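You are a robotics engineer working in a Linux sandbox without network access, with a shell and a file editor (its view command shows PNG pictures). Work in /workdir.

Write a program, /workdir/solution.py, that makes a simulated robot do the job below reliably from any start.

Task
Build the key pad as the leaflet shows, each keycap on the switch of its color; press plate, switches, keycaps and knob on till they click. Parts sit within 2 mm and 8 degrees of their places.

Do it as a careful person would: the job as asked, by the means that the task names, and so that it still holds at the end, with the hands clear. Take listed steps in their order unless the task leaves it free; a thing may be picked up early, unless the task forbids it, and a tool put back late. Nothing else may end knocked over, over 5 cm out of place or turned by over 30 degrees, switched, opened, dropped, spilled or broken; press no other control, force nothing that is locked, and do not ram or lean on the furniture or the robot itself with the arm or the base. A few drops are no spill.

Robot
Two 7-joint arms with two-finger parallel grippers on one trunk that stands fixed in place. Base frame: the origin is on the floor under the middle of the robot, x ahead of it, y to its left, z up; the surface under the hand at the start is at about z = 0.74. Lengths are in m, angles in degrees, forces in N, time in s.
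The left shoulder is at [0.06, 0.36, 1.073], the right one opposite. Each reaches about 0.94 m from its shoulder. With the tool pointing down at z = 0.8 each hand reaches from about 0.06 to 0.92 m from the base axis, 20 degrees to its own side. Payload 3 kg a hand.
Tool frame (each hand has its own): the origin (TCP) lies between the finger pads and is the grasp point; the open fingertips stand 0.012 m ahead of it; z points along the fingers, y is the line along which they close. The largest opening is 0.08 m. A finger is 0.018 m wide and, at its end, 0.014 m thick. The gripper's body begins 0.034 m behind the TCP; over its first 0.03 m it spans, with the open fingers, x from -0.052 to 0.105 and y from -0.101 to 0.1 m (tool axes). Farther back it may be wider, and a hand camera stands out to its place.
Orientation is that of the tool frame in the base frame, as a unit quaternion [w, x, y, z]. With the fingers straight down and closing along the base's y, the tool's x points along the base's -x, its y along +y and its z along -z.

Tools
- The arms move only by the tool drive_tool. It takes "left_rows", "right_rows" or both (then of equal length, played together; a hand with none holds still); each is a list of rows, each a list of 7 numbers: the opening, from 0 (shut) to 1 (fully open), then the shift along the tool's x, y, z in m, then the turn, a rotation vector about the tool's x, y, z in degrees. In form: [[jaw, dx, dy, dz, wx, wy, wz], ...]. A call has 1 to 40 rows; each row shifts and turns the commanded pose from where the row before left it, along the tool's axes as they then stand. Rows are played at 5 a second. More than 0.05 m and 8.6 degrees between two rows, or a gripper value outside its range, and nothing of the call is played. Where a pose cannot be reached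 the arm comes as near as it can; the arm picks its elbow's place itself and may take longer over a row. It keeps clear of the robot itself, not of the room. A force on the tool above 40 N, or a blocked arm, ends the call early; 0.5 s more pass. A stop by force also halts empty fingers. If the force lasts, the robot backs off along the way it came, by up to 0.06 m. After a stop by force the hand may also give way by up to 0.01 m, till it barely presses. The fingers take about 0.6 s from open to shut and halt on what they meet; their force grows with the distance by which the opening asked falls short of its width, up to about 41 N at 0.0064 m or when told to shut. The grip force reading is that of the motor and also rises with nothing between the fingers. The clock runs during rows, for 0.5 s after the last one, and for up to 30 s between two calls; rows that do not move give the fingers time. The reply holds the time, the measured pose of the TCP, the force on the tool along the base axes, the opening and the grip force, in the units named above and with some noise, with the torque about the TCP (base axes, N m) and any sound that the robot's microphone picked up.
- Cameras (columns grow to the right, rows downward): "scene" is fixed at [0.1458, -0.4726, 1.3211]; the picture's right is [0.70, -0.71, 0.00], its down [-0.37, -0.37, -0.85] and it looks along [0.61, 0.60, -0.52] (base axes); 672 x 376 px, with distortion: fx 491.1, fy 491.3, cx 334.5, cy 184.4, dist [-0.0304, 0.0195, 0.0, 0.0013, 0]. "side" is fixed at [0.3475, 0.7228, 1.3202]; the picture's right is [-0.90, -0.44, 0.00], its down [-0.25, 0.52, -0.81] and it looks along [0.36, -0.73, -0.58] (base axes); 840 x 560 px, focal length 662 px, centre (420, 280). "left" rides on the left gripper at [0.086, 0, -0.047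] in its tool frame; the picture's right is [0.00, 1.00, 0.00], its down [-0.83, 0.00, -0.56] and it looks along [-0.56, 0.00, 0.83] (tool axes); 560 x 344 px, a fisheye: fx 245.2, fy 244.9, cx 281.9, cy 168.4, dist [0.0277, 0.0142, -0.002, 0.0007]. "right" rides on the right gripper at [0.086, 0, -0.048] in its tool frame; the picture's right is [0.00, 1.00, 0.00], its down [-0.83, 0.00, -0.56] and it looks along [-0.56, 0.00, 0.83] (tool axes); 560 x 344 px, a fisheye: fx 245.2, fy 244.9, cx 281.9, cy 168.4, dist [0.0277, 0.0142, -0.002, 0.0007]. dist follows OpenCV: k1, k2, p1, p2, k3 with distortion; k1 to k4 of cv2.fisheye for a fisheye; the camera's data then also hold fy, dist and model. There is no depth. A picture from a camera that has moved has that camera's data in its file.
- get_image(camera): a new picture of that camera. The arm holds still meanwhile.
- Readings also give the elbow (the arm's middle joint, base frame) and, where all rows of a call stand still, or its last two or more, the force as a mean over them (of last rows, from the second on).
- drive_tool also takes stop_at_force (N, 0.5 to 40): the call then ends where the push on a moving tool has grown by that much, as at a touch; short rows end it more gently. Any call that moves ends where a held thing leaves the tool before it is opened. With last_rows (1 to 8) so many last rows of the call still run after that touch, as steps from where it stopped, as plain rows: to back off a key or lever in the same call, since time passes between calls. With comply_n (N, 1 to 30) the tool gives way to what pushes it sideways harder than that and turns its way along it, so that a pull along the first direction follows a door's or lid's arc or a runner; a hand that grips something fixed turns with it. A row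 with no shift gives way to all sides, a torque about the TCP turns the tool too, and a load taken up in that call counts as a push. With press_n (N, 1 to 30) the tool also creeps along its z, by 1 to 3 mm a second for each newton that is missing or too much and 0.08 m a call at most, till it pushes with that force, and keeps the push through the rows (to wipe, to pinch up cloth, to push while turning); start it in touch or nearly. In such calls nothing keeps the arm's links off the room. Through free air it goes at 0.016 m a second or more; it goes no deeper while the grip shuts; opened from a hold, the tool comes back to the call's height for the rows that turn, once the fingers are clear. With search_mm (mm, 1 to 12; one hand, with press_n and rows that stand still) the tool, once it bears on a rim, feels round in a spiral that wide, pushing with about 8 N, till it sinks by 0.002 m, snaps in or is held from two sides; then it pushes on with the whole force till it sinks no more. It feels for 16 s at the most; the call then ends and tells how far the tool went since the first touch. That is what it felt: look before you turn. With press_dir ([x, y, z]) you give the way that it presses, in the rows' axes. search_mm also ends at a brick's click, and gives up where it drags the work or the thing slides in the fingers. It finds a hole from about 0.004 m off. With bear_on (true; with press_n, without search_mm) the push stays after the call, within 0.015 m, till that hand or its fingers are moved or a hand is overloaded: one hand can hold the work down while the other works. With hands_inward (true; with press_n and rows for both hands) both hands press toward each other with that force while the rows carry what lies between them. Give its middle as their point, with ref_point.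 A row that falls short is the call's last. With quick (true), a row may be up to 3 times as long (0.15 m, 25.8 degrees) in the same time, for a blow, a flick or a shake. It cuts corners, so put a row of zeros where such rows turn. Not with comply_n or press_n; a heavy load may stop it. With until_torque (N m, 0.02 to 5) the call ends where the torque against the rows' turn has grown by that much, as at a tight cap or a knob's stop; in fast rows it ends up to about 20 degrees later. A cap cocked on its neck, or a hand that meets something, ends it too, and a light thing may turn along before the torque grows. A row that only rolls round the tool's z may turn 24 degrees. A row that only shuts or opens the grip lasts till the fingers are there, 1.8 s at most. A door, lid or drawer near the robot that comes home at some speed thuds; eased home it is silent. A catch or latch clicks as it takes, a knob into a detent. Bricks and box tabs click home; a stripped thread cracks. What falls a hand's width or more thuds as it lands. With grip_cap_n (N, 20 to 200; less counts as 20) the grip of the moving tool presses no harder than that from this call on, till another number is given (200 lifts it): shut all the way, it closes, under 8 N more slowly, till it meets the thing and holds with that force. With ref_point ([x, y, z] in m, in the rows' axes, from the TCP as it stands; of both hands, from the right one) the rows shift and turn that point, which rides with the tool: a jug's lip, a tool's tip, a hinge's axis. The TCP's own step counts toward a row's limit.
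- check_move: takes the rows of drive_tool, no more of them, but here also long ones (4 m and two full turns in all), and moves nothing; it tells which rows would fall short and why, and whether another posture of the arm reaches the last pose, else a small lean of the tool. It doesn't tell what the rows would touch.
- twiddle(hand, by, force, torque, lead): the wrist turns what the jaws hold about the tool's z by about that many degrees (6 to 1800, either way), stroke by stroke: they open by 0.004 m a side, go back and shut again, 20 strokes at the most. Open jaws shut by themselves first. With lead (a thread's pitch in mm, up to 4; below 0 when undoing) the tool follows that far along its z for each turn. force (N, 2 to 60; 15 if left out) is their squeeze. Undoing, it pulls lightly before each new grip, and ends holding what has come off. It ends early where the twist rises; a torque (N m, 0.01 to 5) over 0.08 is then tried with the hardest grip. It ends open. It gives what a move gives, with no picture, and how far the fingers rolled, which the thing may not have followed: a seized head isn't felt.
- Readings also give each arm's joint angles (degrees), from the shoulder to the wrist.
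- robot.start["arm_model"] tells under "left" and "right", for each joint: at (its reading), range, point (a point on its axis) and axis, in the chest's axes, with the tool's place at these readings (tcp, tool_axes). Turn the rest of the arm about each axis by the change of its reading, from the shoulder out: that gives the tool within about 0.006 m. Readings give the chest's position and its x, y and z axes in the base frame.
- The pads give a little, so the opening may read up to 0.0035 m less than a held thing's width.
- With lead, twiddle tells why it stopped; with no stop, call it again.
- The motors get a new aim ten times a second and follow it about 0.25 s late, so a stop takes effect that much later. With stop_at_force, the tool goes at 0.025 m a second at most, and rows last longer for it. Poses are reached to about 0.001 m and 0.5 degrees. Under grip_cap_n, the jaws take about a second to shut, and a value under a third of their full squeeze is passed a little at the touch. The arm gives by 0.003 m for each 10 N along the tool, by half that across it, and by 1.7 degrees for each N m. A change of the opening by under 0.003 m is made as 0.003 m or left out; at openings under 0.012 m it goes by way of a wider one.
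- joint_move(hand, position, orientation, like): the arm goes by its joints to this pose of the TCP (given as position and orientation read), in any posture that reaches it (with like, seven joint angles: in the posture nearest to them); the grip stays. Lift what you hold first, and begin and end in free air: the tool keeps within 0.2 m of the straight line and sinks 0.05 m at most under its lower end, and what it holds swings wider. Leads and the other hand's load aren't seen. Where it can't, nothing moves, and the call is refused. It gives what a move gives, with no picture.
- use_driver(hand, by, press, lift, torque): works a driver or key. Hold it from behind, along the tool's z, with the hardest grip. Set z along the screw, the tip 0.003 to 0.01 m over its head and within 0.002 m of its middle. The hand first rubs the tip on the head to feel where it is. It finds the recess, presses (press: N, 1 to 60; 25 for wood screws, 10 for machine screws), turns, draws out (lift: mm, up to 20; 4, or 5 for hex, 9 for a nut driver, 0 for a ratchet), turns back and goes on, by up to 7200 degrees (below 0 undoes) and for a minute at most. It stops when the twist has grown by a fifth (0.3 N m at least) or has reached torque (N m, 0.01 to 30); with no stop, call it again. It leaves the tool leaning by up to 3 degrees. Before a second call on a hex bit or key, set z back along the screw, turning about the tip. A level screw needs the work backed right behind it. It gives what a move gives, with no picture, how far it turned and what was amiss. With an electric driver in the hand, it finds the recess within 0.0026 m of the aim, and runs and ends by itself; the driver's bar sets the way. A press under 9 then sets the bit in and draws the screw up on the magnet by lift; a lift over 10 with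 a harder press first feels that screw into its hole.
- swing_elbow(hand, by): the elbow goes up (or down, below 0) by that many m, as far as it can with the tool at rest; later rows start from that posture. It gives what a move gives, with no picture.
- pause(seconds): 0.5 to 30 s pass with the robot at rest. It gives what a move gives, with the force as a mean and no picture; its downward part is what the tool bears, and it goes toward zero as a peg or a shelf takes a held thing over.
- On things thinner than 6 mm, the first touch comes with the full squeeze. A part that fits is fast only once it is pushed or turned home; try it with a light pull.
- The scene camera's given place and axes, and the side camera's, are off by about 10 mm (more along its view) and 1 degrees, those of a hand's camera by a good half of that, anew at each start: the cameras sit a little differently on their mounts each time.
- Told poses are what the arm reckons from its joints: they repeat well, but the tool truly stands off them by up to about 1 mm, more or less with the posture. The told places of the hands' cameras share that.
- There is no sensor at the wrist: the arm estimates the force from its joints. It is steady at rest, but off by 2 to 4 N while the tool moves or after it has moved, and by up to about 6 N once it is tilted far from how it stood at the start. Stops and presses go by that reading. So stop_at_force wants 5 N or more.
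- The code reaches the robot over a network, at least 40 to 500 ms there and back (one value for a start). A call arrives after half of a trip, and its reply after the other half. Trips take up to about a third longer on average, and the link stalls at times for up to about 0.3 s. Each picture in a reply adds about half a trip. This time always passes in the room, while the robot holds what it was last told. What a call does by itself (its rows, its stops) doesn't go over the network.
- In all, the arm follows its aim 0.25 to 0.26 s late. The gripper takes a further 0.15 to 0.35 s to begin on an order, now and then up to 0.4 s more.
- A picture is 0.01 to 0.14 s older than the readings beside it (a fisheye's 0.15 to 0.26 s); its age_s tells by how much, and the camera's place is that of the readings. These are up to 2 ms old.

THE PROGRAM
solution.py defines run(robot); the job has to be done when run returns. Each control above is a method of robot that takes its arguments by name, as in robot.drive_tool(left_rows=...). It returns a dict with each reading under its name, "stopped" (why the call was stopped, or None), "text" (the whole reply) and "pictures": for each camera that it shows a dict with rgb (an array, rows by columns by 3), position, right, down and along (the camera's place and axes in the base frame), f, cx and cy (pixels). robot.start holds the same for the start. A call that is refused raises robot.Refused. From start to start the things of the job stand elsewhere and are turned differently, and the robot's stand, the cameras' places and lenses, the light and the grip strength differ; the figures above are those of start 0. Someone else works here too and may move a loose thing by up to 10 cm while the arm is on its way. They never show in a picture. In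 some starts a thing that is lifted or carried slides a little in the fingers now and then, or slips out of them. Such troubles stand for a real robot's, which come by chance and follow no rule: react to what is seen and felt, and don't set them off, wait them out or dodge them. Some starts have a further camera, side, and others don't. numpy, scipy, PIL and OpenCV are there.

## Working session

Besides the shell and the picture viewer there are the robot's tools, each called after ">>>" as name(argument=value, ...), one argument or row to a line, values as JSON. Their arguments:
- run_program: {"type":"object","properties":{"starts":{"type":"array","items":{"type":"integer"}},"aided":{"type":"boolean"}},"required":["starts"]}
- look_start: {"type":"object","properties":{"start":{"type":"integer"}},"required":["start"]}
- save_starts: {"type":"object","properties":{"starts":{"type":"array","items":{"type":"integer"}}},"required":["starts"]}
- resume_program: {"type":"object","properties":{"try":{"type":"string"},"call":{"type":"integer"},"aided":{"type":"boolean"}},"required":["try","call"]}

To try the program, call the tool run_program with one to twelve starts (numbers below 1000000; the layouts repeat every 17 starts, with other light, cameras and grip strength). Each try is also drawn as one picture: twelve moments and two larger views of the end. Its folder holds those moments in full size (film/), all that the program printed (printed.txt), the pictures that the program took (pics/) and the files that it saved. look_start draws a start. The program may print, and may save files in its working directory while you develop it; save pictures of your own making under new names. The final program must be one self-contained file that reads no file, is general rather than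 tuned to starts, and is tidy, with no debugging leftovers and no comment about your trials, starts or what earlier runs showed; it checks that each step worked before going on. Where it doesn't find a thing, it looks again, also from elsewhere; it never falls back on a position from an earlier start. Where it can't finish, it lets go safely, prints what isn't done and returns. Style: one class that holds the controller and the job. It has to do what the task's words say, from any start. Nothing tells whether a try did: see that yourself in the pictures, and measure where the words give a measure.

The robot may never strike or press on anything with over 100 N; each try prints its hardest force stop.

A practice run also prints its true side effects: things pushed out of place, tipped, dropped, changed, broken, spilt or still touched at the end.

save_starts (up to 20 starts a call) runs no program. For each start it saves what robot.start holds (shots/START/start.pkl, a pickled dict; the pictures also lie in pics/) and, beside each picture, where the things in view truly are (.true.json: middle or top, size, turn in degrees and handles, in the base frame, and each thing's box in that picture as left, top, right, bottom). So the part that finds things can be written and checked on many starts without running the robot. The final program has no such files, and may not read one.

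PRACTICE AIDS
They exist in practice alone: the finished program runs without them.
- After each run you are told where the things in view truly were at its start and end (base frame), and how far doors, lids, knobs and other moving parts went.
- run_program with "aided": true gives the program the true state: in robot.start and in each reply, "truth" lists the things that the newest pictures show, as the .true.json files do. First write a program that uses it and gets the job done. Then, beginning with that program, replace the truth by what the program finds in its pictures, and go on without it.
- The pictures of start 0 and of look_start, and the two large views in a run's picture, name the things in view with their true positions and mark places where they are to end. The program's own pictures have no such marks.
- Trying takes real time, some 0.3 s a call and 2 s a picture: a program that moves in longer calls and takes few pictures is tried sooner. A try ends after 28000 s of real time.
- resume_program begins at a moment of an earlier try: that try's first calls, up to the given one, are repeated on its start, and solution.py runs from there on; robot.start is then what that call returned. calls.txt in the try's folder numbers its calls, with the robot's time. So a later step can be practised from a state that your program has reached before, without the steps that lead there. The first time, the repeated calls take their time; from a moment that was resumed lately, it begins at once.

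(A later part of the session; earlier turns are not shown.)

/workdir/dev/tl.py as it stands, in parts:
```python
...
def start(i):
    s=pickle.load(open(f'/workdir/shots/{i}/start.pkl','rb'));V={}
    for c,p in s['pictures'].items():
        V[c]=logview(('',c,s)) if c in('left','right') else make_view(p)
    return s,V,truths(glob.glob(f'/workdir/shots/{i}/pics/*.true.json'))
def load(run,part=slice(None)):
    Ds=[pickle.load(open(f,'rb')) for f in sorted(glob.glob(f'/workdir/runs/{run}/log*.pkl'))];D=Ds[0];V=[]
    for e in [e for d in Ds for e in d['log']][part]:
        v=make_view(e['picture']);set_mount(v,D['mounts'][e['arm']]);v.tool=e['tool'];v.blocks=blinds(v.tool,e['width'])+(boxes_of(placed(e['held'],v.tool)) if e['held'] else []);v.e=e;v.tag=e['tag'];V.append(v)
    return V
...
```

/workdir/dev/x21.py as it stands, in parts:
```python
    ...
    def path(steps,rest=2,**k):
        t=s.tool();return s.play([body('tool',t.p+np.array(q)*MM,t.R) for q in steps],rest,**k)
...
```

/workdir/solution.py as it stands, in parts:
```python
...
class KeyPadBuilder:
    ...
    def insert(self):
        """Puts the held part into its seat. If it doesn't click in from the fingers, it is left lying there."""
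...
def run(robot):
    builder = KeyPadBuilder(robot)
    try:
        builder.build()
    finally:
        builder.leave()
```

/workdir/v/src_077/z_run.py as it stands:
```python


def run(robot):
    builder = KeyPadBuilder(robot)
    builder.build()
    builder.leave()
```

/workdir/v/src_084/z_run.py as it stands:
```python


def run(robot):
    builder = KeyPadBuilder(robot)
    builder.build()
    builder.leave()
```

```bash
cd /workdir; cat dev/logged.py; echo ------; cat dev/x20.py; echo ------; cat src/z_run.py; echo ------; ls -la runs/088_start65 | head -30; ls dev | tr '\n' ' '; head -5 runs/088_start65/calls.txt | cut -c1-300
```

```text
import pickle,time,traceback,functools
np.set_printoptions(suppress=True,linewidth=170,precision=2)
def tbody(t):
    n=t['name'];p=np.array(t['centre'],float);R=rot('z',t['yaw'])
    if n=='switch plate': p[2]=t['foot_top_z'][1];return body('plate',p,R)
    if n=='pad circuit board': p[2]-=.0098;return body('board',p,R)
    p[2]=t['foot_top_z'][0]
    if n=='pad base': return body('base',p,R)
    if n=='volume knob': return body('knob',p,R)
    return body(n.split()[1],p,R,n.split()[0])
def show(b,tag=''): print('  ',tag,b.name,b.p*1e3,'yaw %.1f tilt %.1f score %.2f'%(yaw_of(b.R),tilt_of(b.R),b.score),flush=True)
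class Spy:
    def __init__(s,robot,owner): s.r=robot;s.o=owner;s.start=robot.start;s.Refused=robot.Refused;s.n=0
    def __getattr__(s,k):
        def f(**kw):
            r=getattr(s.r,k)(**kw);s.n+=1;s.o.note(r);return r
        return f
class Logged(KeyPadBuilder):
    def __init__(s,robot):
        s.log=[];s.truth={};s.tag='';s.lines=[];s.depth=0;super().__init__(Spy(robot,s));s.note(robot.start)
    def note(s,r):
        for t in r.get('truth',[]) or []: s.truth[tbody(t).name]=t
    def say(s,*a):
        s.lines.append('%4d %4d %5.0f '%(s.robot.n,len(s.log),s.readings['t'])+'  '*s.depth+' '.join(map(str,a)))
    def state(s): return pickle.loads(pickle.dumps(dict(things=s.things,held=s.arm.held,pad=s.pad,colours=s.colours,todo=s.todo,arms={a.name:(a.mount,a.level,a.jaw) for a in s.arms},builder=s.builder.name,arm=s.arm.name,readings={k:v for k,v in s.readings.items() if k!='pictures'})))
    def look(s):
        r=s.call('get_image',camera=s.arm.name);pic=r['pictures'][s.arm.name]
        s.log.append(dict(tag=s.tag,picture=pic,tool=s.tool(),width=s.width(),mount=s.arm.mount.copy(),truth=dict(s.truth),t=s.readings['t'],call=s.robot.n,**s.state()))
        return s.hand_view(pic)
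    def play(s,poses,rest,**kw):
        try: return super().play(poses,rest,**kw)
        finally:
            r=s.readings;h=[l[:40] for l in r['text'].splitlines() if l.startswith('heard')]
            s.say('.',s.arm.name[0],len(poses),s.tool().p*1e3,'F',s.force().round(1),'w%.1f'%(s.width()*1e3),h or '',(r['stopped'] or '')[:60])
    def call(s,control,**kw):
        r=super().call(control,**kw)
        if control not in('drive_tool','get_image'): s.say('*',control,kw.get('hand'),np.array(s.readings[s.arm.name+'_joint angles']).round(),'->',np.array(r[s.arm.name+'_joint angles']).round(),(np.array(r[s.arm.name+'_position'])-s.tool().p)*1e3)
        return r
    def attempt(s,step,*a):
        import io,contextlib
        with contextlib.redirect_stdout(io.StringIO()) as o: r=super().attempt(step,*a)
        o=o.getvalue()
        if step!=s.recover:
            s.same=s.same+1 if o and o==s.last else 0;s.last=o
        if o and not s.same: print(s.robot.n,o.replace('Trouble: the ','').strip())
        if s.same>(16 if 'jammed' in s.last else 5) or s.robot.n>s.cap: raise KeyError('repeats')
        return r
    same=0;last='';cap=2300
    def save(s):
        for k in range(0,max(len(s.log),1),40): pickle.dump(dict(log=s.log[k:k+40],mounts={a.name:a.mount for a in s.arms}),open('log%02d.pkl'%(k//40),'wb'))
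        open('trace.txt','w').write('\n'.join(s.lines)+'\n')
def brief(x):
    if isinstance(x,Record) and hasattr(x,'kind'): return '<%s %s y%.1f t%.1f s%.2f>'%(x.name,x.p*1e3,yaw_of(x.R),tilt_of(x.R),x.score)
    if isinstance(x,Record) and hasattr(x,'span'): return '<grip %s sq%d c%.1f o%.1f %s y%.0f l%.0f>'%(x.arm.name,x.square,x.cost,x.span*1e3,x.pose.p*1e3,yaw_and_lean(x.pose.R)[0],180-tilt_of(x.pose.R))
    if isinstance(x,Record): return getattr(x,'name','<>')
    if isinstance(x,(list,tuple)): return '['+', '.join(map(brief,x))+']'
    if callable(x): return 'f'
    if isinstance(x,float): return '%.4g'%x
    if isinstance(x,np.ndarray): return str(x*1e3)
    return str(x)
def traced(name):
    f=getattr(KeyPadBuilder,name)
    def g(s,*a,**k):
        quiet=name in('plan_grip','plan_drop','track','match','check_hold','scan','is_seated','plan_drag','plan_shove')
        if not quiet: s.say('>',name,brief(a));s.tag=name
        s.depth+=1;t0=time.process_time()
        try: r=f(s,*a,**k)
        except Exception as e: s.depth-=1;s.say('!',name,repr(e));raise
        s.depth-=1;extra=''
        if name in('track','locate','calibrate'): extra=brief(s.things[a[0]])
        if name=='calibrate': extra+=' mount %s %s'%(s.arm.mount[:3]*1e3,np.degrees(s.arm.mount[3:]))
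        if name=='scan': extra=''.join('\n'+' '*24+brief(s.things[n])+(' true %s t%d'%((tbody(s.truth[n]).p-s.things[n].p)*1e3,s.truth[n]['tilt']) if n in s.truth else '') for n in r)
        if name in('pick','check_hold') and s.arm.held:
            h=s.arm.held;extra=brief(h)
            if name=='check_hold' and h.name in s.truth: extra+=' true %s t%d'%((tbody(s.truth[h.name]).p-s.tool().p)@s.tool().R*1e3,s.truth[h.name]['tilt'])
        if quiet or extra or r is not None: s.say('<',name,a[0] if quiet and a and isinstance(a[0],str) else '',brief(r) if name not in('scan','locate','calibrate','inspect') else '',extra,'(%.1fs)'%(time.process_time()-t0))
        return r
    return g
for _n in 'survey match track locate calibrate read_leaflet scan inspect hunt plan_grip plan_drop pick take set_down push press feel_in check_hold line_up insert is_seated drag shove plan_shove plan_drag move_base make_room finish recover review check_board force_back verify centre_board correct_height'.split():
    if hasattr(KeyPadBuilder,_n): setattr(Logged,_n,traced(_n))
------
def run(robot):
    s=Logged(robot)
    try: s.build();s.leave()
    except KeyError as e: print('ABORT',e) if 'repeats' in str(e) else traceback.print_exc(limit=-3)
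    except Exception: traceback.print_exc(limit=-3)
    finally: s.save();print('calls',s.robot.n,'pictures',len(s.log),'t',s.readings['t'],'todo',s.todo[:1])
------


def run(robot):
    builder = KeyPadBuilder(robot)
    try:
        builder.build()
    finally:
        builder.leave()
------
total 69200
drwxr-xr-x   4 agent agent     4096 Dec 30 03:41 .
drwxr-xr-x 246 agent agent    12288 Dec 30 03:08 ..
-rw-r--r--   1 agent agent    16986 Jan  1  1970 calls.txt
drwxr-xr-x   2 agent agent     4096 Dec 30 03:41 film
-rw-r--r--   1 agent agent  1509477 Jan  1  1970 film.png
-rw-r--r--   1 agent agent 23361139 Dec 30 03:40 log00.pkl
-rw-r--r--   1 agent agent 23451005 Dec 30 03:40 log01.pkl
-rw-r--r--   1 agent agent 22270539 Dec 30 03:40 log02.pkl
drwxr-xr-x   2 agent agent    12288 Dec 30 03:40 pics
-rw-r--r--   1 agent agent       62 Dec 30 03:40 printed.txt
-rw-r--r--   1 agent agent   113972 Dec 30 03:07 solution.py
-rw-r--r--   1 agent agent    84885 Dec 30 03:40 trace.txt
ba.py ba2.py ba3.py cam.py ed.py fake.py feel.py fit0.py lf.py logged.py mkres.py mont.py shape.py shape2.py sp.py t_48.py t_all.py t_b.py t_b2.py t_b3.py t_b4.py t_b5.py t_boff.py t_cal.py t_cal2.py t_cal3.py t_cands.py t_col.py t_crop.py t_dbg.py t_dir.py t_dith.py t_drag.py t_enc.py t_ev.py t_far.py t_far2.py t_far3.py t_far4.py t_gh.py t_hand.py t_hold.py t_id.py t_ik.py t_jam.py t_knob.py t_l3.py t_last.py t_map.py t_map2.py t_mask.py t_match.py t_match2.py t_off.py t_parts.py t_parts2.py t_pic.py t_plan.py t_plan2.py t_pops.py t_prof.py t_roll.py t_rub.py t_scan.py t_scans.py t_search.py t_search2.py t_seq.py t_shove.py t_slips.py t_sock.py t_stage.py t_start.py t_surv.py t_surv2.py t_surv3.py t_surv4.py t_tmp.py t_tr.py t_tray.py t_truth.py t_why.py tl.py tr.sh x1.py x10.py x11.py x12.py x13.py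 x14.py x15.py x16.py x17.py x18.py x2.py x20.py x21.py x22.py x23.py x24.py x25.py x3.py x30.py x31.py x32.py x33.py x4.py x40.py x42.py x43.py x44.py x45.py x5.py x50.py x51.py x52.py x53.py x54.py x55.py x56.py x57.py x58.py x6.py x7.py x8.py x8h.py x9.py x_base.py xlib.py 1 10.1 s drive_tool
2 13.4 s drive_tool
3 13.6 s get_image
4 16.2 s drive_tool
5 16.4 s get_image
```

```bash
cd /workdir; sed -n 1,30p solution.py; grep -n "^class \|self.robot\|time\.\|random" solution.py | head -40; grep -n "print(" solution.py; grep -niE "#.*(start [0-9]|trial|run [0-9]|earlier|debug)" solution.py
```

```text
"""Builds the key pad: circuit board, plate, six switches, six keycaps and the knob.

Lengths are in metres; angles are in degrees unless they are parts of a rotation vector.
A body's frame has z up and its origin in the middle of its underside; for the board and
the plate it lies in the top face, with x toward the knob.
"""
from collections import Counter
from copy import copy
from itertools import product
from types import SimpleNamespace as Record

import cv2
import numpy as np
from scipy.signal import fftconvolve
from scipy.spatial.transform import Rotation

MM = 1e-3
UP = np.array([0.0, 0.0, 1.0])
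TOOL_DOWN = np.diag([-1.0, 1.0, -1.0])

# The kit.
KEYS = np.array([[x, y, 0] for y in (15, -15) for x in (-39, -13, 13)]) * MM
SHAFT = np.array([46, 0, 0]) * MM
POSTS = np.array([[x, y, 0] for x in (-59, 59) for y in (-22, 22)]) * MM
# Stacked tapers: (width at the foot, width at the top, z of the foot, z of the top), in mm.
TAPERS = {"switch": [(15.6, 15.6, 5.0, 6.0), (14.8, 12.4, 6.0, 11.0)],
          "keycap": [(18.0, 18.0, 0.0, 5.0), (18.0, 14.5, 5.0, 9.9)]}
# The switch's black housing and its white stem, likewise.
HOUSING, STEM = (12.6, 13.8, 0.0, 5.0), (4.4, 4.4, 11.0, 15.0)
HEART = {"switch": 8 * MM, "keycap": 5 * MM, "knob": 8.2 * MM}
915:class KeyPadBuilder:
919:        self.robot = robot
930:        self.chance = np.random.default_rng(0)
947:        reply = getattr(self.robot, control)(**arguments)
1105:        pictures = self.robot.start["pictures"]
1964:        except (RuntimeError, ValueError, self.robot.Refused) as trouble:
1965:            print(f"Trouble: {trouble}.")
2005:        print(f"Not done: {', '.join(self.todo)}." if self.todo else "The key pad is built.")
```

```bash
cd /workdir; echo "lines in the final file that were not in the build that ran:"; diff runs/088_start65/solution.py solution.py | grep '^>' ; echo "removed hunks:"; diff runs/088_start65/solution.py solution.py | grep -E '^[0-9]'; python3 - <<'E'
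import ast,builtins,symtable
src=open('solution.py').read()
import solution
def walk(t):
    for s in t.get_symbols():
        if s.is_global() and s.is_referenced() and not hasattr(solution,s.get_name()) and not hasattr(builtins,s.get_name()): print('undefined',t.get_name(),s.get_name())
    for c in t.get_children(): walk(c)
walk(symtable.symtable(src,'s','exec'))
cls=[n for n in ast.parse(src).body if isinstance(n,ast.ClassDef)][0]
used={n.attr for n in ast.walk(cls) if isinstance(n,ast.Attribute) and isinstance(n.value,ast.Name) and n.value.id=='self' and isinstance(n.ctx,ast.Load)}
stored={n.attr for n in ast.walk(cls) if isinstance(n,ast.Attribute) and isinstance(n.value,ast.Name) and n.value.id=='self' and isinstance(n.ctx,ast.Store)}
print('attributes missing without the logger:',used-stored-set(dir(solution.KeyPadBuilder)))
E
for d in runs/088_*; do echo "$d: $(grep -c ABORT $d/printed.txt) aborts; $(grep -E 'built|Not done' $d/printed.txt)"; done; cat dev/fake.py | head -50
```

```text
lines in the final file that were not in the build that ran:
>     builder = KeyPadBuilder(robot)
>     try:
>         builder.build()
>     finally:
>         builder.leave()
removed hunks:
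2008,2087d2007
2089,2093c2009,2013
undefined top y
undefined top x
undefined top kind
undefined top width
undefined top waist
undefined top depths
undefined top seat
undefined top clear
undefined top caught
undefined top s
undefined top at
undefined top post
attributes missing without the logger: set()
runs/088_start57: 0 aborts; The key pad is built.
runs/088_start58: 0 aborts; The key pad is built.
runs/088_start59: 0 aborts; The key pad is built.
runs/088_start60: 0 aborts; The key pad is built.
runs/088_start61: 0 aborts; The key pad is built.
runs/088_start62: 0 aborts; The key pad is built.
runs/088_start63: 0 aborts; The key pad is built.
runs/088_start64: 0 aborts; The key pad is built.
runs/088_start65: 0 aborts; The key pad is built.
runs/088_start66: 0 aborts; The key pad is built.
runs/088_start67: 0 aborts; The key pad is built.
runs/088_start68: 0 aborts; The key pad is built.
"""A stand-in robot that only follows rows: for dry runs of the planning."""
from tl import *
class Fake:
    Refused=KeyError
    def __init__(s,i): s.start=pickle.load(open(f'/workdir/shots/{i}/start.pkl','rb'));s.r=dict(s.start);s.r['t']=0;s.calls=0
    def drive_tool(s,**kw):
        s.r=dict(s.r);s.calls+=1
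        for h in('left','right'):
            if h+'_rows' not in kw: continue
            q=s.r[h+'_orientation'];R=Rotation.from_quat([*q[1:],q[0]]).as_matrix();p=np.array(s.r[h+'_position'])
            assert 1<=len(kw[h+'_rows'])<=40
            for row in kw[h+'_rows']:
                assert norm(np.array(row[1:4]))<=.05 and norm(np.array(row[4:]))<=8.6,row
                p=p+R@row[1:4];R=R@turn(np.radians(row[4:]));s.r['t']+=.2
            q=Rotation.from_matrix(R).as_quat();s.r[h+'_position']=p;s.r[h+'_orientation']=[q[3],*q[:3]];s.r[h+'_gripper_width']=row[0]*.08
        s.r['text']='';s.r['stopped']=None;return s.r
```

```bash
cd /workdir; python3 -V; python3 - <<'E'
import ast
t=ast.parse(open('solution.py').read())
comp={n.id for s in t.body if not isinstance(s,(ast.FunctionDef,ast.ClassDef)) for c in ast.walk(s) if isinstance(c,ast.comprehension) for n in ast.walk(c.target) if isinstance(n,ast.Name)}
print('not explained as comprehension variables:',set('y x kind width waist depths seat clear caught s at post'.split())-comp)
E
cat > /tmp/dry.py <<'E'
import pickle,sys,numpy as np
sys.path.insert(0,'/workdir')
import solution
class Refused(Exception): pass
class Stub:
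    Refused=Refused
    def __init__(s): s.start=pickle.load(open('/workdir/shots/1/start.pkl','rb'));s.n=0
    def __getattr__(s,k):
        def f(**kw):
            s.n+=1;raise Refused('refused')
        return f
r=Stub();solution.run(r);print('returned after',r.n,'calls')
E
timeout 150 python3 /tmp/dry.py 2>&1 | uniq -c | tail -8 | cut -c1-250
```

```text
Python 3.13.15
not explained as comprehension variables: set()
      1 Trouble: refused.
      5 Trouble: there is no place to look from.
      2 Trouble: refused.
      1 Not done: the whole pad.
      1 returned after 3 calls
```

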